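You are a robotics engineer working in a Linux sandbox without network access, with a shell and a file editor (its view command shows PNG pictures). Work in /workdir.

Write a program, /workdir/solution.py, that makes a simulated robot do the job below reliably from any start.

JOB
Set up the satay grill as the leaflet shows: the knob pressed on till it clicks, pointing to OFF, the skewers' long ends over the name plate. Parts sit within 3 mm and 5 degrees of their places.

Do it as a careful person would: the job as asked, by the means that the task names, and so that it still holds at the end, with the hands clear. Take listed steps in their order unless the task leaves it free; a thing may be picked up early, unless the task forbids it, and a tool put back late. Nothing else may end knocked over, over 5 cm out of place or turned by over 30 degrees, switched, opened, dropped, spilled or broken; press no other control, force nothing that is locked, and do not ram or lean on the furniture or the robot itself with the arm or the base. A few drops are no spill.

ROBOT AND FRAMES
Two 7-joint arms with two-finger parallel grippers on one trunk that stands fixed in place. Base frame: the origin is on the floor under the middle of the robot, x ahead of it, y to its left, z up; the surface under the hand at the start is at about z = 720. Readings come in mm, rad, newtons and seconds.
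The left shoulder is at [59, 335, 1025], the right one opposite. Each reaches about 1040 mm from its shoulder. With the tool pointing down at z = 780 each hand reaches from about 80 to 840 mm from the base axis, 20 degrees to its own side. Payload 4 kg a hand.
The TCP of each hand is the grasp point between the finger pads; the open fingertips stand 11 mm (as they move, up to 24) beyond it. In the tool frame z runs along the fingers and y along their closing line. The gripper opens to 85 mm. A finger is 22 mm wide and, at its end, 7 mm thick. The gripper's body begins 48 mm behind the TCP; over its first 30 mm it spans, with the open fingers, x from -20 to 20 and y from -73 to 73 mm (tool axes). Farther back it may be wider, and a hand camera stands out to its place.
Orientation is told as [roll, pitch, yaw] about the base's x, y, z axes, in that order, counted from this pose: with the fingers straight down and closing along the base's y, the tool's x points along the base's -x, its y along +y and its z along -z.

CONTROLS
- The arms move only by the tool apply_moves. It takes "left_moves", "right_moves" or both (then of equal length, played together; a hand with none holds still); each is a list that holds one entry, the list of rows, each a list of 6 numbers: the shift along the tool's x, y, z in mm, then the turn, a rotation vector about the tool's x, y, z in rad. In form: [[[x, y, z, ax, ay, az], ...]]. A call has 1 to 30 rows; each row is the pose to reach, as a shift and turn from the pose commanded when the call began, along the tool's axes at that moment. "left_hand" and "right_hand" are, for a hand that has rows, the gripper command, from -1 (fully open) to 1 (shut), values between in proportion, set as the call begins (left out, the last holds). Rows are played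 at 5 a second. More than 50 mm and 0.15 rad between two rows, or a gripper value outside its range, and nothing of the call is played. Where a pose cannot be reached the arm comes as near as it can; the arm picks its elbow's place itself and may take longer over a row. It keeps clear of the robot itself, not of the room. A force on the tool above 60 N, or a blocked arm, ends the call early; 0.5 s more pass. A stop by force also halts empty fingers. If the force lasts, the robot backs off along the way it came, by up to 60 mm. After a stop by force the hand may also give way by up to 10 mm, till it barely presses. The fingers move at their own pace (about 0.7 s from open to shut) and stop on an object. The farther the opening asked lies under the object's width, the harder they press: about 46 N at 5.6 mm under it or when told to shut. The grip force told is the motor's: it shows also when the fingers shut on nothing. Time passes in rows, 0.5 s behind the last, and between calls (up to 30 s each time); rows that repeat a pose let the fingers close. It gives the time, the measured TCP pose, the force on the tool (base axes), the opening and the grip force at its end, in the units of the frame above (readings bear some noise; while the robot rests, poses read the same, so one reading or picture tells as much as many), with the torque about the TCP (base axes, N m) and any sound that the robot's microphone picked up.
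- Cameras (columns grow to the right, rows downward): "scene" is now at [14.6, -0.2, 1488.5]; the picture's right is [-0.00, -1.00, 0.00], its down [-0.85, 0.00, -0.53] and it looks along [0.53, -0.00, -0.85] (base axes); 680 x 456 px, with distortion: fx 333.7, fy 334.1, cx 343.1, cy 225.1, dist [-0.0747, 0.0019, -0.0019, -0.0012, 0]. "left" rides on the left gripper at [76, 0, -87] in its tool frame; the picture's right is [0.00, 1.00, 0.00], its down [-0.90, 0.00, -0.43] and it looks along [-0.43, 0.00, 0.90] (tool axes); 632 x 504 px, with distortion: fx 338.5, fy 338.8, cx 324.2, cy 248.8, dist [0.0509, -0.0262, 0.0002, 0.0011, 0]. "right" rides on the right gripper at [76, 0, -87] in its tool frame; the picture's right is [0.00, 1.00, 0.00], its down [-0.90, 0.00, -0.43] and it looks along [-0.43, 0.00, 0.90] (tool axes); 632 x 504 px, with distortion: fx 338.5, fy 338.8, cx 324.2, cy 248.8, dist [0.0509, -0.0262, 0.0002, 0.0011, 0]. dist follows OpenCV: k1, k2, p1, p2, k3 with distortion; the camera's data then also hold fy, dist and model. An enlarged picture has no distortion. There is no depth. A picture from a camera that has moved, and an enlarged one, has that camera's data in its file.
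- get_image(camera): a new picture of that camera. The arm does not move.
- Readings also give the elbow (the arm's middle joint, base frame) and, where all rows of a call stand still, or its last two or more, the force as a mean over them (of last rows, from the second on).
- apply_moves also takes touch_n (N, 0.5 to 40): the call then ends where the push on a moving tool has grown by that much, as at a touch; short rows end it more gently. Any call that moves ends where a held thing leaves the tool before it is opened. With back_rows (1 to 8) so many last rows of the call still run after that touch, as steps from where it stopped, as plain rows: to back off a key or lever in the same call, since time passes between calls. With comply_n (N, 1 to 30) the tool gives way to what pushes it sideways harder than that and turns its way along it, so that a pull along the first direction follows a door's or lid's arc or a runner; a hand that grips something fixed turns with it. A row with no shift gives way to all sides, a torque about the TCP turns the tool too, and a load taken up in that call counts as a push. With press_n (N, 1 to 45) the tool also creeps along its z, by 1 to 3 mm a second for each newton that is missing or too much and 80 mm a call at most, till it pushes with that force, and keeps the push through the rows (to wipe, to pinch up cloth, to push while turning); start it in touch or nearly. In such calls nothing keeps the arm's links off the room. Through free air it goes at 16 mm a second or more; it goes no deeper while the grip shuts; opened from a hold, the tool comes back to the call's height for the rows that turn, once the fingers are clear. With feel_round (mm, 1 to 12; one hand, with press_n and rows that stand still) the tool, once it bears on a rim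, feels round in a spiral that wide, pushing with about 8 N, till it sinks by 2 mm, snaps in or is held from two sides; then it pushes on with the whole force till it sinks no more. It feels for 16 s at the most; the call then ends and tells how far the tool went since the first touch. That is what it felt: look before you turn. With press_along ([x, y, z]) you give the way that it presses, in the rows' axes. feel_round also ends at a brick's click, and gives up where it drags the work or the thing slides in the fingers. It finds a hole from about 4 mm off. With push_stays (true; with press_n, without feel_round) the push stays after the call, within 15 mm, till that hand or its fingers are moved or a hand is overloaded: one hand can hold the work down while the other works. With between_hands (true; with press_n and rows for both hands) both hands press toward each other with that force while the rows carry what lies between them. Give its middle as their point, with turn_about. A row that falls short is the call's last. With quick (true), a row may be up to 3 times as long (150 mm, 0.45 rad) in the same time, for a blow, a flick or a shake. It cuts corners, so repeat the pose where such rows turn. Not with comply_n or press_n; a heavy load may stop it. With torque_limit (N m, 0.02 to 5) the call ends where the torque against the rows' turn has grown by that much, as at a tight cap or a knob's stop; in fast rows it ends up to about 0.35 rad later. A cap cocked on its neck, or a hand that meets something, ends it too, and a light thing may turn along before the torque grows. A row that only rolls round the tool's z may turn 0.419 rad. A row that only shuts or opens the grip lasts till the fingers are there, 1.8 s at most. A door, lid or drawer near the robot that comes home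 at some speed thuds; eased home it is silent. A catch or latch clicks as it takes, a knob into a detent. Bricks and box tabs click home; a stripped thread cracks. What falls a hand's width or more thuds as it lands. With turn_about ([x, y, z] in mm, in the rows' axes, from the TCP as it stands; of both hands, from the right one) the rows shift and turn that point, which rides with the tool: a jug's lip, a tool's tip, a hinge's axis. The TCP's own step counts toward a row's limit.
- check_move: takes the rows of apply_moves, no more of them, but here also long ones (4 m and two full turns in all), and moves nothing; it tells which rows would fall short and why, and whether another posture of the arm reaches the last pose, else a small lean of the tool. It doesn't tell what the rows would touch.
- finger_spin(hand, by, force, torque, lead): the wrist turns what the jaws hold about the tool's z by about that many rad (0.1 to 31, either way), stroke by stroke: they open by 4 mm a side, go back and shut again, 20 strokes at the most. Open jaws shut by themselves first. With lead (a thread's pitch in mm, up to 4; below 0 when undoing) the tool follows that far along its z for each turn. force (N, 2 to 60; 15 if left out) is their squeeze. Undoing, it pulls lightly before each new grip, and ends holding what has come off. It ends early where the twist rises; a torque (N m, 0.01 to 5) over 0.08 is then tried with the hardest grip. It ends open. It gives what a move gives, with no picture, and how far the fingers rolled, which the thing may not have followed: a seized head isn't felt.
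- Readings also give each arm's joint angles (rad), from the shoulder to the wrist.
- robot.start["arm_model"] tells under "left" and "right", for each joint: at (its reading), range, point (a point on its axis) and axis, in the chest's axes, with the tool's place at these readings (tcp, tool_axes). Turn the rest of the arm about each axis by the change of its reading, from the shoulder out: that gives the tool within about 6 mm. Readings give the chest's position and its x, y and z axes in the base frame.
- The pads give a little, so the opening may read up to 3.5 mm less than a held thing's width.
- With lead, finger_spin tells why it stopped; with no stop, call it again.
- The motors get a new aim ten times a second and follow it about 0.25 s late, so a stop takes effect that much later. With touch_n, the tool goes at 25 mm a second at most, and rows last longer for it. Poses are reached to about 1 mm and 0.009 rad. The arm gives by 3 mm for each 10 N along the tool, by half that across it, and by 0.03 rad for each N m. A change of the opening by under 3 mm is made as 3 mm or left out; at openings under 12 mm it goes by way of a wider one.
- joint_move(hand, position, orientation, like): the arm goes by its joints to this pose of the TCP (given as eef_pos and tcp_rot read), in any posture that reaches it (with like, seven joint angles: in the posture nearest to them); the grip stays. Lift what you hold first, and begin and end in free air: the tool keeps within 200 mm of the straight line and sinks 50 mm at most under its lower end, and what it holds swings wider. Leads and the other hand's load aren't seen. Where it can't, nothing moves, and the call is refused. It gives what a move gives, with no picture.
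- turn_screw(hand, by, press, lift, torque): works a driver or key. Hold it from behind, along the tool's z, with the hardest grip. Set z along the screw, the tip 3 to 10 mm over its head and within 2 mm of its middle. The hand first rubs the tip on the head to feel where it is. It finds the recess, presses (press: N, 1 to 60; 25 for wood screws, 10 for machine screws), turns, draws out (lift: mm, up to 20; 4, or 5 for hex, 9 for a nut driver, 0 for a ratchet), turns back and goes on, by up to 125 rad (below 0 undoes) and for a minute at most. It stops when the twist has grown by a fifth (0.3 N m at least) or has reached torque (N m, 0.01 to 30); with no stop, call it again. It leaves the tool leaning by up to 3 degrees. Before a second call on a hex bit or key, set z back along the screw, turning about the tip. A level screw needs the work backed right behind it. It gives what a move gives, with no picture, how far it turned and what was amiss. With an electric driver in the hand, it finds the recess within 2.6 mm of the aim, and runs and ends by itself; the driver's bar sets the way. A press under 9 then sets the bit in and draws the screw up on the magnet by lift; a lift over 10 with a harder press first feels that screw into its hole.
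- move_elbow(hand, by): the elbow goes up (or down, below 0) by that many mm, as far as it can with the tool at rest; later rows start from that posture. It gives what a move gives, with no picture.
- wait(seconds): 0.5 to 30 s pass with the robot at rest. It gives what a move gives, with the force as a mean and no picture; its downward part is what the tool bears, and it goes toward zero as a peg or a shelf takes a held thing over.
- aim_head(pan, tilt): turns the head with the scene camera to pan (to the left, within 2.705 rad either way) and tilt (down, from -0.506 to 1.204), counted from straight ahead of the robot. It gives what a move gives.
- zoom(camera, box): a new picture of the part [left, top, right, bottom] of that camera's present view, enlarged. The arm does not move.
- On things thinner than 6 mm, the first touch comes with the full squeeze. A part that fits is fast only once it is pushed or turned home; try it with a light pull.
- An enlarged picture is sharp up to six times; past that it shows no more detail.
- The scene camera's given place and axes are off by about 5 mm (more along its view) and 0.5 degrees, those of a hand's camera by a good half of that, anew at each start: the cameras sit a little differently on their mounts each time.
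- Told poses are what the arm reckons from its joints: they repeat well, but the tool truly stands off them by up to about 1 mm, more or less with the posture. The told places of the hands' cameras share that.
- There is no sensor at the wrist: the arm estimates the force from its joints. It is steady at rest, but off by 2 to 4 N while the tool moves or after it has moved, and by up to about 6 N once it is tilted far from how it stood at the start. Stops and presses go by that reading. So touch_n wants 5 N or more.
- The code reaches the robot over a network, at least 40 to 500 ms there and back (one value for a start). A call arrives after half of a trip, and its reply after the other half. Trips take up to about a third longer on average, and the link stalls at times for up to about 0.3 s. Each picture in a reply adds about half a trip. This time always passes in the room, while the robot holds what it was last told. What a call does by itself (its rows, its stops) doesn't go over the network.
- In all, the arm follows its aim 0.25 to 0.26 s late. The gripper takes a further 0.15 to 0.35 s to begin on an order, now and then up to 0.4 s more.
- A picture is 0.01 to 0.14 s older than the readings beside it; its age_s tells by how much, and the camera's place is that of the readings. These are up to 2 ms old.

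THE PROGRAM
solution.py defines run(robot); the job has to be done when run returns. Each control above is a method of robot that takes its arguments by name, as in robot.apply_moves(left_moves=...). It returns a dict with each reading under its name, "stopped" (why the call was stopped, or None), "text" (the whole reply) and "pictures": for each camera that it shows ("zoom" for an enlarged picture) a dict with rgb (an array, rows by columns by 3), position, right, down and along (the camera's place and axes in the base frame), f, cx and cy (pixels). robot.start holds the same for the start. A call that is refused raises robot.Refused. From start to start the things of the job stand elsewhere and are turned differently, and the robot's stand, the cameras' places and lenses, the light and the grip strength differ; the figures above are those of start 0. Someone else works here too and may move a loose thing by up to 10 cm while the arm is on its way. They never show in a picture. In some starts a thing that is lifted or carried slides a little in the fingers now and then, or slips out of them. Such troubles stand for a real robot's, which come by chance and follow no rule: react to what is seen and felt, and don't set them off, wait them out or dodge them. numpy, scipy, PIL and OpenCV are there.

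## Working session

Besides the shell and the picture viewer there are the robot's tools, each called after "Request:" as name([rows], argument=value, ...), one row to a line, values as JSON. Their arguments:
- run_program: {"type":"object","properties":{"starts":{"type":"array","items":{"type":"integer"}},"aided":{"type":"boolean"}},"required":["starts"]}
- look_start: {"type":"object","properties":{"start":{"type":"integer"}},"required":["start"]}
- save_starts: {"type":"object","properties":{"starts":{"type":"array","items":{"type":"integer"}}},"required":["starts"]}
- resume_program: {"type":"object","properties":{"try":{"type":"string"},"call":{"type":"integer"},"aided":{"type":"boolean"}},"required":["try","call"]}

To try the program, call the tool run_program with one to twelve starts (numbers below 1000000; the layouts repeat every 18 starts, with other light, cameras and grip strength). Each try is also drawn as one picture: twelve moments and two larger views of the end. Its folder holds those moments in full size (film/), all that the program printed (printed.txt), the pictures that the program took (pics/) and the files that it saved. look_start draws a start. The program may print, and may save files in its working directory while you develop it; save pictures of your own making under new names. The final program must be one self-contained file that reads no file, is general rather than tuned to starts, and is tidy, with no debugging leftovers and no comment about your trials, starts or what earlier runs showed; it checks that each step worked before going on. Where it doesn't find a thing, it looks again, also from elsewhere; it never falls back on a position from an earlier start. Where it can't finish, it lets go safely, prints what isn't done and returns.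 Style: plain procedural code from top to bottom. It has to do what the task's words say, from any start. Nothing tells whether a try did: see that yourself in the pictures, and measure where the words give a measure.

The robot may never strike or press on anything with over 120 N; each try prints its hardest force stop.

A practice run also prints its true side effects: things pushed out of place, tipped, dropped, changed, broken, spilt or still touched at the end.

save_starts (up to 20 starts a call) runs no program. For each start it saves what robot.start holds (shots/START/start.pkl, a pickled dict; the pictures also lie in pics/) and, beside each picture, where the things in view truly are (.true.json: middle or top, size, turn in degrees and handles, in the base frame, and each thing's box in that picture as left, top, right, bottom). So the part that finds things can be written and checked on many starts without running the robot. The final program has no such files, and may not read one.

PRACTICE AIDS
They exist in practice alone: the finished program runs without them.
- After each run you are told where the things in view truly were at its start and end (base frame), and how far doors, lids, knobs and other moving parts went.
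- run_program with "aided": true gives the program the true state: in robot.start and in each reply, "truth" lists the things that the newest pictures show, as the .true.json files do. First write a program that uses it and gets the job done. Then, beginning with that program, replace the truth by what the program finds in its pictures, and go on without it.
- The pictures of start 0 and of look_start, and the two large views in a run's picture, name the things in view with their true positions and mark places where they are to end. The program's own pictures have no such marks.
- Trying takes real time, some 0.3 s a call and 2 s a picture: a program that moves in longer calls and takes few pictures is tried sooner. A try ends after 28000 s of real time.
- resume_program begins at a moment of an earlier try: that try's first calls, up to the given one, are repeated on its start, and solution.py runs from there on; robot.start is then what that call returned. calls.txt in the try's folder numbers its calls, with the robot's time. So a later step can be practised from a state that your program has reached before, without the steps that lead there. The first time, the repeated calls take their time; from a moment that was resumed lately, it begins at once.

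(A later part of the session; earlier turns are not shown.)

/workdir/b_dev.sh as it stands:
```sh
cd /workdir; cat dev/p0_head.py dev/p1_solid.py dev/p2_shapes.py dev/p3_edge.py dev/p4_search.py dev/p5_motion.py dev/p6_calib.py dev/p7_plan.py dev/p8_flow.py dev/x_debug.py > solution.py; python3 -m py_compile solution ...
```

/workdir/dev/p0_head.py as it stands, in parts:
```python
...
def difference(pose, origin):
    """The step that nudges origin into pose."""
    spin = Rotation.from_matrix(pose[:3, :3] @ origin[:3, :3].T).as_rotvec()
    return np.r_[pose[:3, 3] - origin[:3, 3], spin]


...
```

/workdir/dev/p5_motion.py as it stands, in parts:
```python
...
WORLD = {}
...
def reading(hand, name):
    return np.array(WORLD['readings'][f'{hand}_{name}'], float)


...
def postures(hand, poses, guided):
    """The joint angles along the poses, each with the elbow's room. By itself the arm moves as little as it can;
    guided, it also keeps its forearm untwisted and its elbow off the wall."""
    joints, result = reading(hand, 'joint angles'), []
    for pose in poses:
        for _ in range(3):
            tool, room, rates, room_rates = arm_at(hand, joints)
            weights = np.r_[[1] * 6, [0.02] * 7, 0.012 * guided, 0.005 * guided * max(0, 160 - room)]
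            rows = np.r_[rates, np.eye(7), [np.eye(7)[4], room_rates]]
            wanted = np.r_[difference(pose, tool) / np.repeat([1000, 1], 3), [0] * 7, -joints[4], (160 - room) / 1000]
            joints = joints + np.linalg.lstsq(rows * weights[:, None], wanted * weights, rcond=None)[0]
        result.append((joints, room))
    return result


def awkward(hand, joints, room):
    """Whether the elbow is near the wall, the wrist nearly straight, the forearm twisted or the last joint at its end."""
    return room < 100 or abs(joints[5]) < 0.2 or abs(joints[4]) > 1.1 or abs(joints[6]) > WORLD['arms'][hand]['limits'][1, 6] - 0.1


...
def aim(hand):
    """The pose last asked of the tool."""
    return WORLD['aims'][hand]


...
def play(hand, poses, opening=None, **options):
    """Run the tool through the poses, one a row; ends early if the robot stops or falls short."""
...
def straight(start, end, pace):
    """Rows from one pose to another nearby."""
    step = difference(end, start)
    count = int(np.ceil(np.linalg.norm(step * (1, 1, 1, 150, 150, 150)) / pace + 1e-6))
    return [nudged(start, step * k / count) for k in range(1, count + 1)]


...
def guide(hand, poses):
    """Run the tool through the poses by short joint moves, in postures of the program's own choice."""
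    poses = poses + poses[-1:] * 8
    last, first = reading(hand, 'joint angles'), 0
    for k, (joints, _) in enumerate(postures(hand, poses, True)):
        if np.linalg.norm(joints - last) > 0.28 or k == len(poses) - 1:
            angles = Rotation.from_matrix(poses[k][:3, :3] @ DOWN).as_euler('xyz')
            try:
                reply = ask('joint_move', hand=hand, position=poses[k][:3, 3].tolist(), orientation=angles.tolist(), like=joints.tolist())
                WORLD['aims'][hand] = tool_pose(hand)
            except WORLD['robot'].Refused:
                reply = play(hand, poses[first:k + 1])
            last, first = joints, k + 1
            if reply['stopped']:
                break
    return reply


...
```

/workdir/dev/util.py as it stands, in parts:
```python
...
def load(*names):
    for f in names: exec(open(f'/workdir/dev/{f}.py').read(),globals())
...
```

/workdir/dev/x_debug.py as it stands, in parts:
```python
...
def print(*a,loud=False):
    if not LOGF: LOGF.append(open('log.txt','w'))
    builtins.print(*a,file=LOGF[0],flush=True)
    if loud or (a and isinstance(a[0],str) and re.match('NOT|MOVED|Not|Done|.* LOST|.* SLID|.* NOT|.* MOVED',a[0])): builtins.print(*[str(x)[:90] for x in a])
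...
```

```bash
cd /workdir; cat dev/p8_flow.py; cat dev/x_debug.py
```

```text
# ---------------------------------------------------------------- picking up and setting down

HOVER = 42


def grips(hand):
    return reading(hand, 'grip_width') > 1.4


def let_go(part):
    """Open the fingers a little and draw them out along their own line."""
    hand, part['held'] = part['hand'], None
    set_opening(hand, part['width'] + 9)
    creep(hand, [aim(hand) @ frame((0, 0, -HOVER))], 6, 15)


def follow_hold(part, view):
    """Learn from the picture how the part lies in the fingers now, unmoved or slid down; tells whether it is seen there."""
    if not grips(part['hand']):
        note('LOST', part)
        return False
    model, others, last = part['model'], things(part), view['tool'] @ part['held']
    roll = 2 if part['kind'] == 'burner' else 0.1
    if part['kind'] == 'skewer':
        fits = [align([view], model, last, (0.3, 0.7, 0.3, roll, 0.2, 0.3), others)]
    else:
        fits = [refine([view], model, last, (0.6, 0.6, 0.8, roll, 0.6, 0.2), others),
                align([view], model, shifted(last, (0, 0, -5)), (0.6, 0.7, 4, roll, 0.6, 0.2), others),
                align([view], model, shifted(last, (0, 0, -3)), (1.5, 0.7, 4, roll, 3, 0.2), others)]
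    scores = [agreement([view], model, pose, others)[0] - 0.04 * (k > 0) for k, pose in enumerate(fits)]
    note('held', part, view, fits[np.argmax(scores)], scores)
    if max(scores) > 0.2:
        part['held'] = inverse(view['tool']) @ fits[np.argmax(scores)]
    return max(scores) > 0.2


def pick(part, plan, need):
    """Close the fingers on the part, if a last look shows it with the needed share of its likeness; tells whether they hold it."""
    hand, grip, others = part['hand'], inverse(part['pose']) @ plan['take'], things(part)
    set_opening(hand, plan['opening'])
    if not travel(hand, plan['take'] @ frame((0, 0, -HOVER)), plan['opening'], then=[plan['take']]):
        return False
    view = look(hand)
    pose = align([view], part['model'], part['pose'], (1, 1, 0.4, 0.2, 0.2, 0.3), others)
    note('hover', part, view, pose, likeness([view], part['kind'], pose, others))
    if likeness([view], part['kind'], pose, others) < need * part['likeness']:
        note('MOVED at hover', part)
        return False
    take = pose @ grip
    if settle(hand, take @ frame((0, 0, -24))):
        creep(hand, [take], 4)
    off = (inverse(take) @ tool_pose(hand))[:3, 3]
    if off[2] > -3:
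        set_opening(hand, 0)
        if grips(hand) and abs(reading(hand, 'grip_width') - part['width']) < 2.5:
            part.update(pose=pose, held=inverse(plan['grip'] @ frame(off * (1, 0, 1))))
            return True
        set_opening(hand, plan['opening'])
    note('NOT gripped', part, off)
    creep(hand, [aim(hand) @ frame((0, 0, -HOVER))], 6, 15)
    return False


def over_seat(part, grill, shift, height, roll):
    """The tool's pose for the held part over its seat."""
    seat = part['seat']
    return grill @ frame(seat[:3, 3] + (shift, 0, height), turn('y', roll) @ seat[:3, :3]) @ inverse(part['held'])


def hold_over(part, grill, height):
    """Bring the held part over its seat and look at both; gives the grill's pose, or None if something is amiss."""
    hand = part['hand']
    for _ in range(3):
        goal = over_seat(part, grill, 0, height, 0)
        if np.linalg.norm(difference(goal, aim(hand)) * np.repeat([1, 150], 3)) < 60:
            creep(hand, [goal], 5)
        elif not travel(hand, goal, load=part):
            return None
        view = look(hand)
        if not follow_hold(part, view):
            return None
        before, grill = grill, grill_in(view, part, view['tool'] @ part['held'])
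        if np.linalg.norm(grill[:3, 3] - before[:3, 3]) < 5:
            return grill
    return None


def press_home(hand):
    """Push the knob down its shaft, ever harder, till it is heard to snap on."""
    for force in (20, 32, 45):
        if not WORLD['snapped']:
            play(hand, [aim(hand)] * 10, press_n=force, press_along=(-aim(hand)[2, :3]).tolist())
    if not WORLD['snapped']:
        start = aim(hand)
        rows = straight(start, shifted(start, (0, 0, -16)), 2)
        play(hand, rows + rows[-1:] * 4 + rows[::-2] + [start])


def deliver(part):
    """Lift the held part, carry it over its seat and lower it in; tells whether it can be let go of where it is."""
    hand, grill = part['hand'], WORLD['grill']
    if not creep(hand, [shifted(aim(hand), (0, 0, HOVER))], 5, 12):
        part['fast'] = grips(hand) and sits(part, grill, 4)
        note('NOT lifted', part)
        return False
    if not follow_hold(part, look(hand)):
        return False
    for attempt in range(4):
        for height in part['stations'][-1 if attempt else 0:]:
            grill = hold_over(part, grill, height)
            if grill is None:
                return False
        way = [over_seat(part, grill, *point) for point in part['entry'] + [(0, -0.5, 0)]]
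        WORLD['snapped'] = False
        if settle(hand, way[0]):
            creep(hand, way[1:])
        rest = tool_pose(hand)[2, 3] - way[-1][2, 3] - 0.5
        note('down', part, inverse(grill @ part['seat']) @ tool_pose(hand) @ part['held'])
        if not grips(hand):
            return False
        if rest < (4 if part['kind'] == 'knob' else 2.5):
            if part['kind'] == 'knob':
                press_home(hand)
                part['fast'] = WORLD['snapped']
            part['pose'] = grill @ part['seat']
            return True
        creep(hand, [pose for pose in way[:0:-1] if pose[2, 3] > aim(hand)[2, 3]] + way[:1], 5, 15)
    return False


def set_down(part):
    """Lower the part till it touches, if possible where it was taken from; a lost part is reckoned to lie below the hand."""
    hand = part['hand']
    if grips(hand):
        above = shifted(part['pose'] @ inverse(part['held']), (0, 0, HOVER))
        if np.linalg.norm(above[:2, 3] - aim(hand)[:2, 3]) > 5:
            travel(hand, above, load=part)
    if grips(hand):
        creep(hand, [shifted(aim(hand), (0, 0, WORLD['bench'][2, 3] - 25 - (aim(hand) @ part['held'])[2, 3]))], 4)
    part['pose'] = tool_pose(hand) @ part['held']
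    if not grips(hand):
        part['pose'][2, 3] = WORLD['grill'][2, 3] + (part['seat'][2, 3] if in_grill(part['pose']) else RESTING_HEIGHT.get(part['kind'], 0))


def seated(part, view, slack):
    """Whether the view shows the part in its seat; a knob has to be fast on its shaft."""
    if part['kind'] == 'knob':
        return part['fast'] and sits(part, grill_in(view, part, part['pose']), 4)
    return in_grill(part['pose']) and sits(part, grill_in(view, part, part['pose']), slack)


def fit_part(part):
    """Bring one part to its seat, checking with the camera after each go; tells whether it sits."""
    for attempt in range(7):
        view = locate(part)
        if view is None:
            return False
        note('located', part, inverse(WORLD['grill'] @ part['seat']) @ part['pose'])
        if seated(part, view, min(3, 1.9 + 0.3 * attempt)):
            return True
        plan = plan_grasp(part) if attempt < 6 else None
        note('plan', part, plan)
        if plan is None:
            return False
        if pick(part, plan, 0.65 - 0.1 * attempt):
            part['seat'] = plan['seat']
            if not deliver(part):
                set_down(part)
            let_go(part)
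    return False


# ---------------------------------------------------------------- the job

def set_up_grill():
    """Do the leaflet's steps in their order; gives what went wrong, or None."""
    if not (park('right') and park('left')):
        return 'an arm could not get out of the way'
    if not find_grill():
        return 'the grill was not found'
    for hand, other in (('left', 'right'), ('right', 'left')):
        if not (park(other) and calibrate(hand)):
            return f'the {hand} hand got no clear sight of the grill'
        survey(hand)
    busy = 'right'
    for part in WORLD['parts']:
        if part['hand'] != busy and not park(busy):
            return f'the {busy} arm could not get out of the way'
        busy = part['hand']
        part['fitted'] = fit_part(part)
        if not part['fitted']:
            return f"a {part['kind']} could not be fitted"
    view = look_at(busy, carry(WORLD['grill'], (-20, 0, 100)), 260, WORLD['grill'][:3, :3] @ turn('z', 180) @ turn('y', 15) @ DOWN)
    for part in WORLD['parts']:
        if part['kind'] == 'skewer':
            part['pose'] = find([view], part)[1]
            note('final', part, inverse(WORLD['grill'] @ part['seat']) @ part['pose'])
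            part['fitted'] = seated(part, view, 3) or fit_part(part)
    return None if all(part['fitted'] for part in WORLD['parts']) else 'a skewer has left its place'


def run(robot):
    WORLD.update(robot=robot, readings=dict(robot.start), arms=measure_arms(robot.start), parts=parts_list(),
                 grill=None, bench=None, snapped=False, mounts=dict(left=np.eye(4), right=np.eye(4)))
    WORLD['aims'] = {hand: tool_pose(hand) for hand in ('left', 'right')}
    try:
        trouble = set_up_grill()
    except robot.Refused as refusal:
        trouble = f'the robot refused a move ({refusal})'
    for part in WORLD['parts']:
        if part['held'] is not None:
            set_down(part)
            let_go(part)
    for hand in ('left', 'right'):
        park(hand)
    if trouble:
        print(f'Not done: {trouble}. Still to fit:', ', '.join(part['kind'] for part in WORLD['parts'] if not part['fitted']))
    else:
        print('Done: the grill is set up as the leaflet shows.')

import pickle,time
LOG=[]
import builtins
LOGF=[]
def print(*a,loud=False):
    if not LOGF: LOGF.append(open('log.txt','w'))
    builtins.print(*a,file=LOGF[0],flush=True)
    if loud or (a and isinstance(a[0],str) and re.match('NOT|MOVED|Not|Done|.* LOST|.* SLID|.* NOT|.* MOVED',a[0])): builtins.print(*[str(x)[:90] for x in a])
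NAMES={'drip liner':'liner','burner tube':'burner','flame tent':'tent','notched rail':'rail','grill knob':'knob','satay skewer':'skewer','grill body':'grill'}
_ask=ask
def ask(control,**a):
    r=_ask(control,**a)
    extra=[l for l in r['text'].split('\n') if not l.startswith(('t:','left_','right_','chest','head pan','left joints','right joints'))]
    if control=='apply_moves':
        h='left' if 'left_moves' in a else 'right'
        print(f"   [{r['t']:.1f}] {h} n={len(a[h+'_moves'][0])} { {k:(round(v,2) if isinstance(v,float) else v) for k,v in a.items() if not k.endswith('moves')} } pos",r[h+'_eef_pos'],'rot',r[h+'_tcp_rot'],'F',r[h+'_wrist_force'],'w',r[h+'_grip_width'],r[h+'_grasp_force'],'elb',r[h+'_elbow'][1],'q',np.round(r[h+'_joint angles'],2),extra or '')
    elif control=='joint_move': h=a['hand'];print(f"   [{r['t']:.1f}] joint_move",h,np.round(a['position'],1),r[h+'_eef_pos'],'like',np.round(a['like'],2),np.round(r[h+'_joint angles'],2),r[h+'_elbow'],extra)
    elif control not in('get_image','zoom'): print('   ',control,a,extra)
    for l in extra:
        if re.search('leant|blocked|thud',l): print('NOTE',r.get('t'),l)
    if r.get('pictures'):
        for c,p in r['pictures'].items():
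            LOG.append(dict(p,cam=a.get('camera',c),st={k:v for k,v in WORLD['readings'].items() if k not in('pictures','text','truth','arm_model')},truth=r.get('truth'),tag='',
              parts=[{k:v for k,v in q.items() if k!='model'} for q in WORLD['parts']],grill=WORLD.get('grill'),mounts=dict(WORLD['mounts'])))
    return r
def truth_pose(t,tiltdir=0):
    k=NAMES[t['name']];off=dict(liner=(0,0,-9),burner=(-.5,0,3),tent=(0,0,-16),rail=(0,0,-13),knob=(0,0,-14),skewer=(-19.4,0,0),grill=(0,40,-49))[k]
    return frame(t['centre'],turn([np.cos(tiltdir),np.sin(tiltdir),0],0 if k=='skewer' else t['tilt'])@turn('z',t['yaw']+dict(skewer=-90,grill=90,knob=90).get(k,0)))@frame(off)
def truths(kind):
    T=WORLD['readings'].get('truth') or []
    if isinstance(T,dict): T=T['things']
    return [t for t in T if NAMES.get(t['name'])==kind]
def fmt(p): return f"{p[:3,3].round(1)} yaw {heading(p):.2f} tilt {angle_between(p[:3,2],(0,0,1)):.1f}"
def fd(d): return f"{d[:3].round(2)} {np.degrees(d[3:]).round(2)}"
def local(p,o): return difference(inverse(o)@p,np.eye(4))
def near_truth(kind,p):
    c=carry(p,SHAPES[kind]['box'].mean(0));ts=truths(kind)
    if not ts: return ''
    t=min(ts,key=lambda t:np.linalg.norm(t['centre']-c));return f"est-truth {(c-t['centre']).round(1)} truth {t['centre']} {t['yaw']} {t['tilt']}"
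def note(what,part,*a):
    kind=part['kind'] if part else ''
    if LOG and what in('hover','held','grill','found'):
        LOG[-1]['tag']+=f' {kind} {what}';LOG[-1].setdefault('fits',{})[what]=(kind,a[1],[i for i,p in enumerate(WORLD['parts']) if p is part][0])
    head=f"{kind} {what} #{len(LOG)-1}"
    if what=='cal': print(head,a[0],fmt(WORLD['grill']),fd(difference(WORLD['mounts'][a[0]],np.eye(4))))
    elif what in('spot','sight'): print(head,np.round(a[0],2),fmt(a[1]))
    elif what=='survey':
        for l,p in a[1]: print(head,a[0],round(l,2),fmt(inverse(WORLD['grill'])@p),near_truth(a[0],p))
    elif what=='found':
        d=local(a[1],part['pose']);print(head,round(a[2],2),fd(d),near_truth(kind,a[1]))
        if np.linalg.norm(d[:3])>8 or a[2]<part['sure']: print(kind+' MOVED or unsure',len(LOG)-1,round(a[2],2),fd(d))
    elif what=='hover': print(head,fd(local(a[1],part['pose'])),round(a[2],2),round(a[2]/part['likeness'],2),near_truth(kind,a[1]))
    elif what=='held':
        d=local(a[1],a[0]['tool']@part['held'])
        if np.linalg.norm(d[:3])>2.5 or np.linalg.norm(d[3:])>.05: print(kind+' SLID',len(LOG)-1,fd(d))
        print(head,fd(d),np.round(a[2],2),near_truth(kind,a[1]))
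    elif what=='grill': print(head,fd(local(a[1],WORLD['grill'])),np.round(agreement([a[0]],SHAPES['grill'],a[1],a[2]),2))
    elif what in('located','final'): print('==',head,fd(local(a[0],np.eye(4))),'cpu',round(time.process_time()-T0[0],1))
    elif what in('down','pressed'): print(head,fd(local(a[0],np.eye(4))))
    elif what=='plan': print(head,a[0] and (round(a[0]['cost'],1),fd(difference(a[0]['take'],frame(axes=DOWN))),a[0]['opening']))
    else: print(head,*a)
T0=[0]
_run=run
def run(robot):
    np.set_printoptions(suppress=True,linewidth=200);T0[0]=time.process_time()
    try: _run(robot)
    finally: pickle.dump(LOG,open('log.pkl','wb'))
```

```bash
cd /workdir; cat dev/lg.py; python3 dev/lg.py 013_start46 150 175 330; ls runs/013_start46 | head -20; tail -5 runs/013_start46/calls.txt | cut -c1-400
```

```text
import sys,re
L=open(f'/workdir/runs/{sys.argv[1]}/log.txt').read().split('\n')
a,b=int(sys.argv[2]),int(sys.argv[3]);w=int(sys.argv[4]) if len(sys.argv)>4 else 260
for i in range(a-1,min(b,len(L))):
    l=re.sub(r"'(stops so far|hardest press)[^']*',? ?",'',L[i]);l=re.sub(r' +',' ',l).replace('[ ','[').replace(' ]',']').replace(' []','').replace(', ',' ').replace("'",'').replace('right','R').replace('left','L')
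    print(i+1,l[:w])
150  [288.2] R n=5 {R_hand: 0.6} pos [467.8 -417.1 835.6] rot [-0.002 -0.005 2.053] F [1.6 -0.3 1.3] w 16.4 0.1 elb -458.2 q [2.49 -0.6 2.6 1.92 0.44 0.74 -1.23] 
151  [290.1] R n=5 {R_hand: 0.6} pos [466.1 -410.6 819.8] rot [-0.002 -0.007 2.054] F [0.4 -0.9 2.0] w 16.4 0.1 elb -457.0 q [2.52 -0.62 2.62 1.95 0.46 0.7 -1.27] 
152 tent hover #28 [0.2 0.07 -0.02] [-0.03 -0.01 0.] 0.62 0.98 
153  [292.7] R n=6 {touch_n: 12} pos [465.8 -410.2 802.4] rot [-0.002 -0.007 2.053] F [1.4 0.0 2.6] w 16.4 0.1 elb -467.9 q [2.51 -0.67 2.6 1.96 0.53 0.66 -1.34] 
154  [294.2] R n=3 {touch_n: 12} pos [466.0 -411.4 802.3] rot [0.002 0.002 2.053] F [2.0 0.8 1.0] w 16.4 0.1 elb -466.0 q [2.52 -0.66 2.61 1.96 0.54 0.66 -1.35] 
155  [296.8] R n=9 {touch_n: 9} pos [465.7 -411.5 778.6] rot [0.002 0.002 2.054] F [0.5 0.2 1.7] w 16.4 0.1 elb -467.9 q [2.55 -0.71 2.65 1.98 0.58 0.6 -1.38] 
156  [299.2] R n=5 {R_hand: 1.0} pos [465.8 -411.4 778.8] rot [0.005 0.01 2.054] F [0.6 -0.5 0.6] w 6.1 52.6 elb -465.1 q [2.56 -0.71 2.66 1.98 0.59 0.6 -1.39] 
157  [302.2] R n=11 {touch_n: 12} pos [465.8 -411.3 820.5] rot [0.005 0.01 2.052] F [0.3 0.1 -1.6] w 6.1 52.6 elb -462.8 q [2.5 -0.63 2.57 1.95 0.53 0.71 -1.34] 
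158 tent held #29 [-0.8 0.21 -0.39] [-0.05 0.37 -0.03] [0.57 0.54 0.55] 
159  [311.1] R n=30 {} pos [583.6 -134.1 891.2] rot [0.0 -0.003 -1.571] F [-0.8 0.1 -0.9] w 6.1 52.5 elb -389.8 q [2.93 -1.02 1.94 1.34 0.94 1.4 0.61] 
160  [312.9] R n=11 {} pos [609.0 -77.1 892.0] rot [0.002 0.0 -1.573] F [0.4 0.2 -0.6] w 6.1 52.3 elb -350.1 q [3.06 -1.27 1.57 1.13 1.3 1.7 0.5] [R hand out of reach approached as far as the arm can: row 3 (row 3: joint 1 at its end (1 is at the shoulder); short by 13.0 mm and 0.0 rad)]
161  [314.2] R n=1 {} pos [610.2 -77.3 891.8] rot [0.0 0.0 -1.573] F [1.3 -0.4 -0.2] w 6.1 52.7 elb -350.1 q [3.06 -1.27 1.57 1.12 1.3 1.7 0.51] [R hand out of reach approached as far as the arm can: row 1 (row 1: joint 1 at its end (1 is at the shoulder); short by 9.0 mm and 0.0 rad)]
162  [315.6] R n=1 {} pos [610.7 -76.3 891.3] rot [0.002 0.007 -1.578] F [1.0 -0.9 0.3] w 6.1 52.1 elb -349.9 q [3.06 -1.27 1.57 1.12 1.3 1.69 0.5] [R hand out of reach approached as far as the arm can: row 1 (row 1: joint 1 at its end (1 is at the shoulder); short by 27.0 mm and 0.0 rad)]
163  [316.9] R n=1 {} pos [611.7 -75.6 891.1] rot [0.002 0.007 -1.578] F [1.0 -0.3 -0.5] w 6.1 52.6 elb -349.1 q [3.06 -1.28 1.56 1.12 1.31 1.7 0.5] [R hand out of reach approached as far as the arm can: row 1 (row 1: joint 1 at its end (1 is at the shoulder); short by 43.0 mm and 0.017 rad)]
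164  [319.3] R n=1 {} pos [611.7 -75.9 896.1] rot [0.003 0.007 -1.578] F [0.9 0.2 -1.3] w 6.1 52.4 elb -348.9 q [3.06 -1.25 1.59 1.11 1.28 1.69 0.51] 
165  [320.7] R n=1 {} pos [613.1 -76.7 903.6] rot [0.01 0.007 -1.586] F [-0.4 0.2 -2.1] w 6.1 52.6 elb -349.0 q [3.06 -1.24 1.58 1.11 1.28 1.69 0.51] 
166  [322.2] R n=1 {} pos [613.0 -76.9 906.8] rot [0.012 0.007 -1.586] F [0.2 0.1 -2.4] w 6.1 52.3 elb -349.0 q [3.06 -1.24 1.58 1.1 1.27 1.7 0.51] 
167  [324.4] joint_move R [600.5 -101.5 906.1] [600.3 -101.4 906.7] like [3.33 -0.79 2.81 1.18 0.24 1.21 0.84] [3.06 -0.98 2.08 1.19 0.82 1.4 0.48] [405.0 -345.0 1265.0]
168  [326.1] joint_move R [585.5 -136. 906.1] [584.9 -136.2 905.6] like [3.37 -0.71 2.99 1.3 0.11 1.14 0.7] [3.04 -0.83 2.32 1.31 0.61 1.24 0.34] [367.9 -344.1 1311.1]
169  [327.7] joint_move R [563.1 -187.7 906.1] [562.9 -188.0 906.6] like [3.36 -0.62 3.13 1.45 0. 1.07 0.45] [3.02 -0.69 2.54 1.46 0.41 1.11 0.12] [325.0 -344.2 1351.9]
170  [329.6] joint_move R [540.7 -239.5 906.1] [540.6 -239.8 905.8] like [3.32 -0.56 3.21 1.57 -0.04 1.01 0.17] [2.91 -0.62 2.54 1.59 0.39 1.05 -0.21] [299.0 -370.0 1369.1]
171  [331.5] joint_move R [518.2 -291.2 906.1] [518.2 -291.5 905.6] like [3.26 -0.5 3.26 1.68 -0.07 0.97 -0.11] [2.77 -0.56 2.53 1.7 0.37 1. -0.51] [272.1 -393.8 1382.8]
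172  [333.4] joint_move R [495.8 -343. 906.1] [495.4 -343.2 905.6] like [3.17 -0.45 3.31 1.76 -0.09 0.93 -0.38] [2.65 -0.51 2.54 1.78 0.35 0.96 -0.8] [245.0 -411.0 1394.0]
173  [335.2] joint_move R [473.4 -394.7 906.1] [473.1 -394.6 905.8] like [3.08 -0.42 3.34 1.82 -0.1 0.91 -0.65] [2.51 -0.47 2.55 1.84 0.32 0.93 -1.06] [221.2 -425.9 1402.0]
174  [336.7] joint_move R [465.9 -412. 845.3] [465.9 -411.9 844.8] like [2.96 -0.51 3.25 1.91 -0.07 0.72 -0.77] [2.51 -0.57 2.59 1.93 0.44 0.75 -1.26] [250.0 -449.2 1381.0]
175  [337.9] joint_move R [465.9 -412. 821.] [465.9 -411.4 821.0] like [2.9 -0.56 3.16 1.94 -0. 0.64 -0.83] [2.53 -0.61 2.62 1.95 0.48 0.69 -1.3] [265.9 -454.2 1369.7]
calls.txt
film
film.png
log.pkl
log.txt
pics
printed.txt
solution.py
158 361.4 s joint_move
159 363.6 s joint_move
160 365.8 s joint_move
161 367.1 s joint_move
162 369.2 s apply_moves
```

```bash
cd /workdir; python3 - <<'E'
import pickle,numpy as np
s=pickle.load(open('shots/0/start.pkl','rb'))
for h in ('left','right'):
    print(h, s['arm_model'][h]['range']); print(s['arm_model'][h]['at']); print(np.round(s['arm_model'][h]['axis'],2).tolist()); print(np.round(s['arm_model'][h]['point']).tolist())
E
grep -E '^\s+\[' runs/013_start46/log.txt | sed -E 's/.*\[([0-9.]+)\] (joint_move )?(left|right).*pos (\[[^]]*\]).* q (\[[^]]*\]).*/\1 \3 \4 \5/' | grep right | cut -c1-150 | head -70
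```

```text
left [[-3.05433, 3.05433], [-2.19911, 2.19911], [-3.05433, 3.05433], [0.03491, 2.53073], [-3.05433, 3.05433], [-2.04204, 2.04204], [-3.05433, 3.05433]]
[-0.1138, 0.25098, -0.66567, 1.44478, 0.15411, 1.49854, 2.59216]
[[0.0, 0.0, -1.0], [-0.11, 0.99, 0.0], [0.25, 0.03, 0.97], [0.51, 0.85, -0.15], [0.85, -0.52, -0.07], [0.52, 0.85, -0.0], [-0.0, -0.0, -1.0]]
[[60.0, 330.0, -128.0], [59.0, 335.0, 0.0], [111.0, 348.0, 204.0], [159.0, 348.0, 408.0], [334.0, 234.0, 394.0], [424.0, 179.0, 387.0], [424.0, 179.0, 219.0]]
right [[-3.05433, 3.05433], [-2.19911, 2.19911], [-3.05433, 3.05433], [0.03491, 2.53073], [-3.05433, 3.05433], [-2.04204, 2.04204], [-3.05433, 3.05433]]
[-0.20874, 0.31835, -0.85085, 1.4954, 0.23963, 1.43588, 2.49268]
[[0.0, 0.0, 1.0], [0.21, 0.98, 0.0], [-0.31, 0.06, -0.95], [-0.56, 0.79, 0.24], [-0.79, -0.6, 0.13], [-0.6, 0.8, 0.0], [-0.0, -0.0, 1.0]]
[[60.0, -330.0, -128.0], [59.0, -335.0, 0.0], [122.0, -355.0, 200.0], [183.0, -364.0, 401.0], [344.0, -234.0, 375.0], [427.0, -170.0, 360.0], [427.0, -170.0, 193.0]]
6.7 right [351.4, -307.9, 1016.2] [ 0.65 -0.01  0.57  1.97  0.01  1.18  0.81]
9.1 right [330.4, -299.4, 1000.4] [ 0.67 -0.05  0.54  2.06  0.03  1.12  1.42]
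20.3 right [330.4, -299.4, 1000.3] [ 0.67 -0.05  0.54  2.06  0.03  1.12  1.42]
65.0 right [614.7, -145.1, 983.9] [ 0.53  0.49  0.52  1.57 -0.67  0.89  1.05]
71.9 right [634.7, -135.2, 981.4] [ 0.51  0.79  0.46  0.92 -0.32  1.49  1.41]
76.9 right [642.2, -263.9, 982.1] [ 0.45  0.79  0.8   1.04 -0.54  1.5   0.21]
80.5 right [565.2, -63.9, 985.3] [ 1.25  0.58  1.    1.62 -0.43  0.8  -0.19]
85.4 right [634.4, -173.1, 980.6] [ 0.68  0.9   1.11  1.   -0.78  1.61 -1.41]
90.3 right [440.8, -102.6, 1025.3] [ 1.64  0.27  1.21  1.85 -0.12  0.88 -0.44]
94.0 right [439.2, -423.1, 1024.8] [ 1.4  -0.42  1.34  2.02  0.54  0.91 -0.28]
98.2 right [512.4, -419.2, 1025.4] [ 2.47 -0.4   2.22  1.66  0.7   1.25 -1.66]
   [129.7] joint_move right [ 524.7 -434.8 1001.4] [524.3, -434.5, 1001.1] like [ 2.61 -0.4   2.52  1.64  0.57  1.14 -1.32] [ 2.54 -0.42  2.42  1.64  
   [131.7] joint_move right [ 541.9 -454.7  969.3] [541.9, -454.5, 969.5] like [ 2.7  -0.46  2.75  1.59  0.44  1.06 -0.93] [ 2.62 -0.47  2.63  1.6   0
   [133.8] joint_move right [ 559.1 -474.6  937.2] [559.2, -474.3, 937.4] like [ 2.75 -0.54  2.91  1.53  0.31  1.02 -0.54] [ 2.67 -0.55  2.79  1.53  0
   [135.5] joint_move right [ 576.2 -494.5  905.1] [576.2, -495.0, 905.1] like [ 2.75 -0.63  3.    1.45  0.2   1.01 -0.18] [ 2.54 -0.68  2.63  1.46  0
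   [137.9] joint_move right [ 593.4 -514.4  873.1] [593.4, -514.0, 873.2] like [ 2.72 -0.74  3.03  1.35  0.12  1.04  0.16] [ 2.66 -0.75  2.91  1.35  0
   [139.2] joint_move right [ 602.  -524.3  857. ] [602.3, -524.6, 857.0] like [ 2.75 -0.8   3.13  1.28  0.01  1.06  0.37] [ 2.56 -0.82  2.77  1.3   0
   [140.5] joint_move right [ 602.  -524.3  857. ] [602.2, -524.3, 857.0] like [ 2.76 -0.8   3.14  1.28  0.    1.06  0.38] [ 2.53 -0.83  2.69  1.3   0
142.1 right [601.8, -524.1, 856.9] [ 2.51 -0.84  2.65  1.29  0.41  1.1   0.09]
147.1 right [601.9, -524.1, 857.0] [ 2.51 -0.84  2.65  1.29  0.41  1.1   0.09]
149.1 right [583.9, -523.5, 808.7] [ 2.46 -0.89  2.6   1.41  0.5   0.98  0.02]
151.7 right [583.4, -523.0, 790.4] [ 2.46 -0.92  2.61  1.43  0.52  0.94  0.  ]
153.0 right [584.7, -524.0, 790.6] [ 2.46 -0.92  2.61  1.42  0.52  0.95  0.  ]
154.4 right [584.5, -525.1, 790.5] [ 2.46 -0.92  2.61  1.42  0.52  0.95  0.01]
156.9 right [584.4, -523.8, 766.0] [ 2.46 -0.96  2.62  1.44  0.55  0.9  -0.01]
159.3 right [584.5, -523.8, 766.3] [ 2.46 -0.96  2.62  1.44  0.55  0.9  -0.01]
162.3 right [584.3, -523.6, 809.0] [ 2.45 -0.89  2.59  1.41  0.52  0.98  0.02]
   [166.1] joint_move right [ 584.1 -523.8  818.6] [583.8, -522.9, 818.5] like [ 2.63 -0.82  2.93  1.39  0.19  0.95  0.25] [ 2.58 -0.83  2.84  1.4   0
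   [167.5] joint_move right [ 584.1 -523.8  878.7] [583.9, -523.7, 878.6] like [ 2.71 -0.74  3.07  1.33  0.06  1.08  0.35] [ 2.52 -0.77  2.71  1.34  0
   [169.1] joint_move right [ 591.2 -465.   878.7] [591.2, -465.2, 878.3] like [ 2.8  -0.71  3.06  1.38  0.07  1.06  0.68] [ 2.51 -0.79  2.51  1.39  0
   [171.5] joint_move right [ 597.3 -414.6  878.7] [597.1, -414.9, 878.7] like [ 2.88 -0.71  3.04  1.39  0.07  1.05  0.96] [ 2.81 -0.72  2.91  1.4   0
   [173.1] joint_move right [ 603.4 -364.2  878.7] [603.2, -364.7, 878.4] like [ 2.97 -0.71  3.03  1.39  0.08  1.05  1.24] [ 2.78 -0.74  2.7   1.4   0
   [174.6] joint_move right [ 609.5 -313.8  878.7] [609.2, -314.0, 879.3] like [ 3.07 -0.72  3.05  1.37  0.06  1.06  1.54] [ 2.78 -0.79  2.5   1.39  0
   [176.2] joint_move right [ 623.  -202.6  878.7] [623.2, -201.9, 878.8] like [ 3.3  -0.77  3.11  1.25  0.02  1.12  1.38] [ 3.03 -0.84  2.56  1.26  0
   [178.6] joint_move right [ 634.2 -110.   878.7] [634.0, -109.2, 878.8] like [ 3.46 -0.86  3.13  1.07  0.01  1.21  1.24] [ 3.06 -1.09  2.04  1.08  0
   [179.8] joint_move right [ 635.  -103.8  863.7] [634.9, -103.5, 863.5] like [ 3.47 -0.88  3.14  1.07  0.    1.18  1.23] [ 3.06 -1.13  2.    1.09  0
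181.3 right [634.8, -103.8, 864.0] [ 3.06 -1.12  2.    1.1   0.98  1.42  0.69]
185.8 right [635.2, -106.1, 806.6] [ 3.05 -1.2   2.03  1.16  1.03  1.33  0.65]
187.2 right [635.3, -105.3, 806.2] [ 3.06 -1.2   2.04  1.16  1.04  1.34  0.66]
188.6 right [635.2, -104.6, 806.2] [ 3.05 -1.2   2.03  1.16  1.03  1.33  0.65]
191.1 right [634.9, -105.6, 786.4] [ 3.05 -1.22  2.05  1.17  1.05  1.3   0.64]
193.3 right [634.9, -105.6, 786.5] [ 3.05 -1.22  2.05  1.17  1.05  1.3   0.64]
196.1 right [634.6, -105.7, 828.0] [ 3.05 -1.17  2.01  1.14  1.02  1.37  0.66]
198.8 right [634.9, -89.0, 875.7] [ 3.06 -1.26  1.67  1.05  1.26  1.64  0.59]
   [201.8] joint_move right [629.8 -86.5 875.6] [629.9, -87.4, 875.2] like [ 3.11 -1.08  2.08  1.07  0.9   1.42  0.64] [ 3.06 -1.27  1.65  1.08  1.27 
   [203.4] joint_move right [621.5 -86.8 875.7] [621.1, -86.6, 875.2] like [ 3.19 -0.96  2.38  1.1   0.63  1.29  0.63] [ 3.06 -1.18  1.82  1.12  1.12 
   [204.8] joint_move right [613.2 -87.1 875.7] [613.0, -86.9, 875.5] like [ 3.27 -0.89  2.61  1.14  0.43  1.22  0.59] [ 3.06 -1.13  1.9   1.15  1.04 
   [206.5] joint_move right [596.5 -87.7 875.8] [596.5, -87.5, 875.9] like [ 3.4  -0.82  2.89  1.21  0.2   1.14  0.45] [ 3.06 -1.06  2.    1.23  0.94 
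   [208.3] joint_move right [579.9 -88.2 875.8] [579.6, -88.2, 875.8] like [ 3.48 -0.77  3.05  1.27  0.07  1.1   0.26] [ 3.06 -1.    2.06  1.3   0.87 
   [210.5] joint_move right [554.9 -89.  875.9] [555.0, -88.9, 876.1] like [ 3.56 -0.72  3.16  1.37 -0.01  1.05 -0.09] [ 3.06 -0.93  2.13  1.4   0.81 
   [212.7] joint_move right [529.9 -89.9 876. ] [530.0, -89.6, 876.1] like [ 3.61 -0.67  3.21  1.46 -0.05  1.01 -0.48] [ 3.06 -0.87  2.17  1.49  0.75 
   [214.9] joint_move right [505.  -90.7 876.1] [504.6, -90.5, 876.1] like [ 3.65 -0.63  3.24  1.55 -0.07  0.97 -0.88] [ 3.06 -0.82  2.18  1.58  0.72 
   [216.7] joint_move right [488.3 -91.3 876.2] [487.9, -91.2, 876.3] like [ 3.67 -0.6   3.26  1.61 -0.08  0.94 -1.15] [ 3.06 -0.78  2.2   1.63  0.7  
   [218.5] joint_move right [471.7 -91.8 876.3] [471.2, -91.7, 876.0] like [ 3.7  -0.57  3.27  1.66 -0.09  0.91 -1.43] [ 3.06 -0.75  2.21  1.69  0.68 
   [220.3] joint_move right [455.  -92.4 876.3] [454.9, -92.1, 876.5] like [ 3.72 -0.55  3.28  1.71 -0.09  0.89 -1.7 ] [ 3.06 -0.72  2.21  1.74  0.67 
   [222.2] joint_move right [438.4 -92.9 876.4] [438.3, -92.8, 876.2] like [ 3.73 -0.52  3.26  1.76 -0.08  0.87 -1.99] [ 3.06 -0.7   2.2   1.79  0.66 
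   [223.2] joint_move right [438.4 -92.9 876.4] [438.4, -92.9, 876.0] like [ 3.66 -0.52  3.16  1.76 -0.01  0.86 -2.06] [ 3.06 -0.7   2.2   1.79  0.66 
224.8 right [438.3, -93.0, 876.9] [ 3.06 -0.7   2.2   1.79  0.66  1.01 -2.69]
229.4 right [438.3, -93.0, 876.8] [ 3.05 -0.7   2.2   1.79  0.66  1.   -2.68]
231.5 right [438.1, -89.0, 818.9] [ 3.06 -0.85  2.16  1.84  0.87  0.95 -2.87]
234.1 right [438.5, -88.5, 800.4] [ 3.06 -0.9   2.15  1.86  0.94  0.94 -2.92]
235.5 right [438.7, -88.4, 800.6] [ 3.06 -0.91  2.14  1.85  0.96  0.96 -2.94]
236.9 right [438.6, -88.4, 800.5] [ 3.06 -0.91  2.14  1.85  0.96  0.96 -2.94]
239.5 right [438.4, -89.1, 776.7] [ 3.06 -0.97  2.14  1.86  1.03  0.94 -2.99]
242.1 right [438.5, -89.1, 776.9] [ 3.06 -0.97  2.14  1.86  1.03  0.94 -2.99]
245.0 right [438.5, -88.7, 818.6] [ 3.03 -0.9   2.07  1.84  0.95  1.02 -2.93]
250.9 right [634.5, -122.1, 863.8] [ 3.04 -1.09  2.06  1.13  0.94  1.39 -2.42]
254.4 right [634.0, -122.4, 823.4] [ 3.03 -1.14  2.08  1.18  0.97  1.32 -2.45]
256.7 right [634.3, -123.1, 818.9] [ 3.03 -1.14  2.09  1.18  0.97  1.31 -2.45]
258.1 right [634.4, -123.1, 819.0] [ 3.03 -1.14  2.09  1.18  0.97  1.31 -2.45]
```

```bash
cd /workdir; cat > dev/qs.py <<'E'
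import sys,re,glob,numpy as np
for d in sorted(sum([glob.glob(f'/workdir/runs/{r}_start*/log.txt') for r in sys.argv[1:]],[])):
    Q=dict(left=[],right=[]);nj=0;t=0
    for l in open(d):
        m=re.match(r'\s+\[([\d.]+)\] (left|right) .* q \[([^\]]*)\]',l)
        if m: Q[m[2]].append([float(x) for x in m[3].split()]);t=m[1]
        nj+='joint_move' in l
    s=d.split('/')[-2]
    for h in Q:
        q=np.array(Q[h])
        if len(q): s+=f' | {h[0]} q1 {q[:,0].min():.1f}..{q[:,0].max():.1f} q2 {q[:,1].min():.1f} q3 {q[:,2].min():.1f}..{q[:,2].max():.1f} q5 {np.abs(q[:,4]).max():.1f}'
    print(s,'jm',nj,'t',t)
E
python3 dev/qs.py 012 013; grep -h -E "left the tool" runs/01[23]_*/log.txt | cut -c1-330
```

```text
012_start14 | l q1 -0.4..1.0 q2 -0.2 q3 -0.5..0.8 q5 0.8 | r q1 -0.6..1.2 q2 -0.3 q3 -0.7..0.5 q5 0.7 jm 5 t 795.9
012_start18 | l q1 -0.4..1.0 q2 -0.1 q3 -0.4..0.6 q5 0.6 | r q1 -0.7..1.7 q2 -0.2 q3 -0.8..0.8 q5 1.8 jm 31 t 852.8
012_start24 | l q1 -0.3..0.9 q2 -0.0 q3 -0.2..0.4 q5 0.4 | r q1 -0.6..1.0 q2 -0.0 q3 -0.7..0.6 q5 0.6 jm 32 t 963.9
012_start25 | l q1 -0.2..0.9 q2 -0.0 q3 -0.2..0.5 q5 0.5 | r q1 -0.6..1.0 q2 -0.0 q3 -0.6..0.5 q5 0.6 jm 27 t 1050.3
013_start37 | l q1 -0.5..0.9 q2 -0.0 q3 -0.4..0.3 q5 0.4 | r q1 -1.4..0.5 q2 -0.0 q3 -1.5..0.1 q5 1.0 jm 0 t 801.5
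013_start38 | l q1 0.1..1.1 q2 -0.0 q3 0.1..0.7 q5 0.6 | r q1 -1.4..0.7 q2 -0.0 q3 -1.5..0.2 q5 1.0 jm 0 t 811.3
013_start39 | l q1 -0.3..1.0 q2 -0.1 q3 -0.4..0.6 q5 0.6 | r q1 -0.8..1.0 q2 -0.2 q3 -0.8..0.5 q5 0.8 jm 1 t 777.6
013_start40 | l q1 -0.6..0.8 q2 -0.1 q3 -0.6..0.4 q5 0.5 | r q1 -0.7..1.2 q2 -0.2 q3 -0.8..0.6 q5 0.5 jm 13 t 775.2
013_start41 | l q1 -0.2..1.0 q2 -0.1 q3 -0.2..0.7 q5 0.7 | r q1 -0.4..1.0 q2 -0.2 q3 -0.5..0.3 q5 0.8 jm 0 t 881.4
013_start44 | l q1 -0.2..1.1 q2 -0.2 q3 -0.3..1.0 q5 1.0 | r q1 -0.7..1.1 q2 -0.3 q3 -0.8..0.3 q5 0.8 jm 0 t 812.8
013_start45 | l q1 -0.1..1.2 q2 -0.2 q3 -0.3..0.8 q5 0.3 | r q1 -0.7..1.2 q2 -0.3 q3 -0.8..0.5 q5 0.6 jm 33 t 721.0
013_start46 | l q1 -0.2..1.0 q2 -0.0 q3 -0.3..0.2 q5 0.3 | r q1 0.5..3.1 q2 -1.3 q3 0.5..2.7 q5 1.3 jm 54 t 369.2
   [607.3] left n=24 {} pos [511.0, 236.5, 873.4] rot [-0.002, 0.0, -1.613] F [-0.5, -0.7, 0.2] w 0.0 28.7 elb 231.0 q [ 0.48  0.57  0.41  1.73 -0.27  0.91 -1.48] ['stopped in row 4 (left hand): the held thing left the tool; the commanded pose is now the measured one']
   [845.7] left n=11 {'touch_n': 12} pos [660.8, 237.7, 783.5] rot [-0.002, 0.002, -1.567] F [-0.6, 1.5, -0.9] w 0.0 43.9 elb 226.8 q [ 0.32  0.98  0.35  1.2  -0.33  1.02 -1.51] ['stopped in row 4 (left hand): the held thing left the tool; the commanded pose is now the measured one']
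   [315.4] right n=11 {'touch_n': 12} pos [745.7, -402.1, 801.3] rot [-0.004, 0.0, 3.138] F [0.5, -0.2, -0.8] w 0.0 18.7 elb -437.1 q [-0.26  1.22 -0.58  0.65  0.55  1.36 -0.09] ['stopped in row 5 (right hand): the held thing left the tool; the commanded pose is now the measured one']
   [132.8] right n=11 {'touch_n': 12} pos [488.5, -425.5, 808.1] rot [-0.005, -0.003, 3.08] F [-0.9, 0.1, -1.4] w 0.0 31.8 elb -416.1 q [-0.33  0.64 -0.15  1.85  0.14  0.67  0.04] ['stopped in row 10 (right hand): the held thing left the tool; the commanded pose is now the measured one']
   [283.1] right n=11 {'touch_n': 12} pos [346.3, -356.9, 811.3] rot [0.0, 0.003, 2.269] F [1.2, -1.8, 0.4] w 0.0 39.0 elb -314.9 q [ 0.12  0.41  0.27  2.35 -0.27  0.41 -0.49] ['stopped in row 8 (right hand): the held thing left the tool; the commanded pose is now the measured one']
   [553.5] right n=15 {} pos [421.3, -31.1, 872.5] rot [0.279, 0.0, -1.574] F [0.8, -1.4, 0.3] w 0.0 38.2 elb -204.1 q [ 0.74  0.48 -0.12  1.91  0.47  0.62  0.37] ['stopped in row 4 (right hand): the held thing left the tool; the commanded pose is now the measured one']
```

```bash
cd /workdir; cp -r dev dev_bak2; python3 - <<'E'
p='dev/p5_motion.py';s=open(p).read()
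s=s.replace('''    guided, it also keeps its forearm untwisted and its elbow off the wall."""''','''    guided, it also keeps its upper arm and forearm untwisted and its elbow off the wall."""''')
s=s.replace('''            weights = np.r_[[1] * 6, [0.02] * 7, 0.012 * guided, 0.005 * guided * max(0, 160 - room)]
            rows = np.r_[rates, np.eye(7), [np.eye(7)[4], room_rates]]
            wanted = np.r_[difference(pose, tool) / np.repeat([1000, 1], 3), [0] * 7, -joints[4], (160 - room) / 1000]
''','''            weights = np.r_[[1] * 6, [0.02] * 7, guided * np.array([0.01, 0.01, 0.005 * max(0, 160 - room)])]
            rows = np.r_[rates, np.eye(7), np.eye(7)[[2, 4]], [room_rates]]
            wanted = np.r_[difference(pose, tool) / np.repeat([1000, 1], 3), [0] * 7, -joints[[2, 4]], (160 - room) / 1000]
''')
s=s.replace('''    """Whether the elbow is near the wall, the wrist nearly straight, the forearm twisted or the last joint at its end."""
    return room < 100 or abs(joints[5]) < 0.2 or abs(joints[4]) > 1.1 or abs(joints[6]) > WORLD['arms'][hand]['limits'][1, 6] - 0.1
''','''    """Whether the elbow is near the wall, the wrist nearly straight, the arm twisted or the last joint at its end."""
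    twisted = np.abs(joints[[2, 4]]).max() > 1.1
    return room < 100 or abs(joints[5]) < 0.2 or twisted or abs(joints[6]) > WORLD['arms'][hand]['limits'][1, 6] - 0.1
''')
s=s.replace('''    last, first = reading(hand, 'joint angles'), 0
''','''    last = reading(hand, 'joint angles')
''')
s=s.replace('''                reply = play(hand, poses[first:k + 1])
            last, first = joints, k + 1
''','''                reply = play(hand, straight(aim(hand), poses[k], 20))
            last = joints
''')
open(p,'w').write(s)
E
cat dev/s1.py | head -40; cat dev/s6.py | head -40; cat dev/ov.py; cat dev/base.py
```

```text
exec(open('/workdir/dev/util.py').read());load('p0_head','p1_solid','p2_shapes','p3_edge','p4_search','p5_motion')
import glob
np.set_printoptions(suppress=True,linewidth=200,precision=2)
def hv(p,M):
    c=p['cam'];v=make_view(p,M.get(c))
    if c!='scene': v['tool']=toolpose(p['st'],c);v['blockers']=[(gripper(p['st'][c+'_grip_width']),v['tool'])]
    return v
if __name__=='__main__':
    L=pickle.load(open('/workdir/runs/010_start0/log.pkl','rb'));M=L[20]['mounts'];ims=[]
    for i in(0,17,10):
        v=hv(L[i],M)
        for ps in(('steel','black','white'),('red','brass','meat')): ims.append((np.dstack([paint_map(v,p) for p in ps])*255).astype(np.uint8))
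        e=edge_map(v,2);ims.append((np.dstack([e*.5+.5,np.linalg.norm(e,axis=-1)])*255*open_area(v,[])[...,None]).astype(np.uint8))
    sheet([cv2.resize(i,None,fx=.75,fy=.75) for i in ims],3)
exec(open('/workdir/dev/s1.py').read().split("if __name__")[0]);load('p6_calib','p7_plan')
def note(what,part,*a):
    if what=='spot': print('  spot',round(a[0],2),end='')
import resource
for d in sorted(glob.glob('/workdir/runs/010_start*'))[int(sys.argv[1])::2]:
    L=pickle.load(open(d+'/log.pkl','rb'));G=L[20]['grill'];M=L[20]['mounts'];P=L[20]['parts'];print(d[-8:],end='')
    t=time.time();g=spot_grill(make_view(L[0]),(650,0,735),360);print('',difference(g,G)[:3].round(0),round(time.time()-t,1),end='')
    for i in(6,5,13,12):
        q=spot_grill(hv(L[i],{}),g[:3,3],120);print('',None if q is None else difference(q,G)[:2].round(0),end='')
    print();WORLD.update(grill=G,bench=G,parts=[]);known=[(SHAPES['grill'],G)]
    R=[hv(L[i],M) for i in(17,18,19)];Lf=[hv(L[i],M) for i in(10,11)];out=[];t=time.time()
    for kind,n in(('skewer',6),('liner',1),('burner',1),('tent',3),('rail',2),('knob',1)):
        r=on_bench(Lf if kind=='skewer' else R,kind,known,(0,0,0),520,n)
        for s,p in r:
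            e=min((difference(p,q['pose']@frame(axes=turn('z',a))) for q in P if q['kind']==kind for a in((0,180) if kind in SYMMETRIC else(0,))),key=lambda e:np.linalg.norm(e*(1,1,1,20,20,20)))
            out.append(f"{kind[0]}{s:.2f}:{np.linalg.norm(e[:3]):.0f}/{np.degrees(np.linalg.norm(e[3:])):.0f}")
        known+=[(SHAPES[kind],p) for s,p in r[:n]]
    print('   ',*out,round(time.time()-t),'s',resource.getrusage(0).ru_maxrss//1000,'MB')
exec(open('/workdir/dev/util.py').read());load('p0_head','p1_solid','p2_shapes','p3_edge','p5_motion')
L=pickle.load(open('/workdir/runs/'+sys.argv[1]+'/log.pkl','rb'));ims=[]
for i in map(int,sys.argv[4:]):
    p=L[i];c=p['cam'];v=make_view(p,p['mounts'].get(c))
    if c!='scene': v['blockers']=[(gripper(p['st'][c+'_grip_width']),toolpose(p['st'],c))]
    it=[(SHAPES['grill' if w=='grill' else f[0]],f[1]) for w,f in p.get('fits',{}).items()]
    ims.append(draw(v,it,float(sys.argv[3]),text=f"{i} {p['tag']}"))
sheet(ims,int(sys.argv[2]))
import numpy as np, pickle
from scipy.spatial.transform import Rotation as Rot
R0=np.diag([-1.,1,-1])
ST={}
LOG=[]
def rz(a): return Rot.from_rotvec([0,0,np.radians(a)]).as_matrix()
def rx(a): return Rot.from_rotvec([np.radians(a),0,0]).as_matrix()
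def ry(a): return Rot.from_rotvec([0,np.radians(a),0]).as_matrix()
def note(r):
    ST.update({k:v for k,v in r.items() if k not in('pictures',)})
    return r
def pose(h):
    return np.array(ST[h+'_eef_pos'],float), Rot.from_euler('xyz',ST[h+'_tcp_rot']).as_matrix()@R0
def yaw_of(h):
    y=np.degrees(ST[h+'_tcp_rot'][2])
    return y
def move(robot,h,p,R=None,step=40,grip=None,hold=1,**kw):
    p=np.array(p,float)
    for it in range(4):
        p0,Ra=pose(h)
        Rb=Ra if R is None else R
        d=Ra.T@(p-p0); w=Rot.from_matrix(Ra.T@Rb).as_rotvec()
        n=int(max(1,np.ceil(np.linalg.norm(d)/step),np.ceil(np.linalg.norm(w)/0.14)))
        rows=[[*(d*i/n),*(w*i/n)] for i in range(1,n+1)]
        rows=(rows+[rows[-1]]*hold)[:30]
        a={h+'_moves':[[[float(x) for x in r] for r in rows]]}
        if grip is not None: a[h+'_hand']=float(grip)
        r=note(robot.apply_moves(**a,**kw))
        if n<=30 or r['stopped']: break
    e=pose(h)[0]-p
    if r['stopped'] or np.linalg.norm(e)>2: print('MOVE',h,p.round(1),'err',e.round(1),r['stopped'],r['text'][:0])
    return r
def gcmd(w): return 1-2*w/85
def snap(robot,cam,box=None,tag=''):
    r=robot.zoom(camera=cam,box=[int(b) for b in box]) if box is not None else robot.get_image(camera=cam)
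    p=dict(r['pictures']['zoom' if box is not None else cam]); p['cam']=cam; p['tag']=tag; p['st']={k:v for k,v in ST.items() if k not in('text','arm_model','truth')}
    p['truth']=r.get('truth')
    LOG.append(p); return p
def look_pose(target,dist,yaw,tilt,roll=0):
    "tool pose whose camera looks at target; tilt = lean of the optical axis from vertical"
    R=rz(yaw)@rx(roll)@ry(25.5-tilt)@R0
    al=R@np.array([-0.4305,0,0.9026])
    c=np.array(target)-dist*al
    return c-R@np.array([76,0,-87.]),R
def zbox(cam_pic,P,half):
    d=np.array(P)-cam_pic['position']
    u=cam_pic['f']*(d@cam_pic['right'])/(d@cam_pic['along'])+cam_pic['cx'];v=cam_pic['f']*(d@cam_pic['down'])/(d@cam_pic['along'])+cam_pic['cy']
    return [max(0,u-half),max(0,v-half*.8),min(632,u+half),min(504,v+half*.8)]
def save(): pickle.dump(LOG,open('log.pkl','wb'))
```

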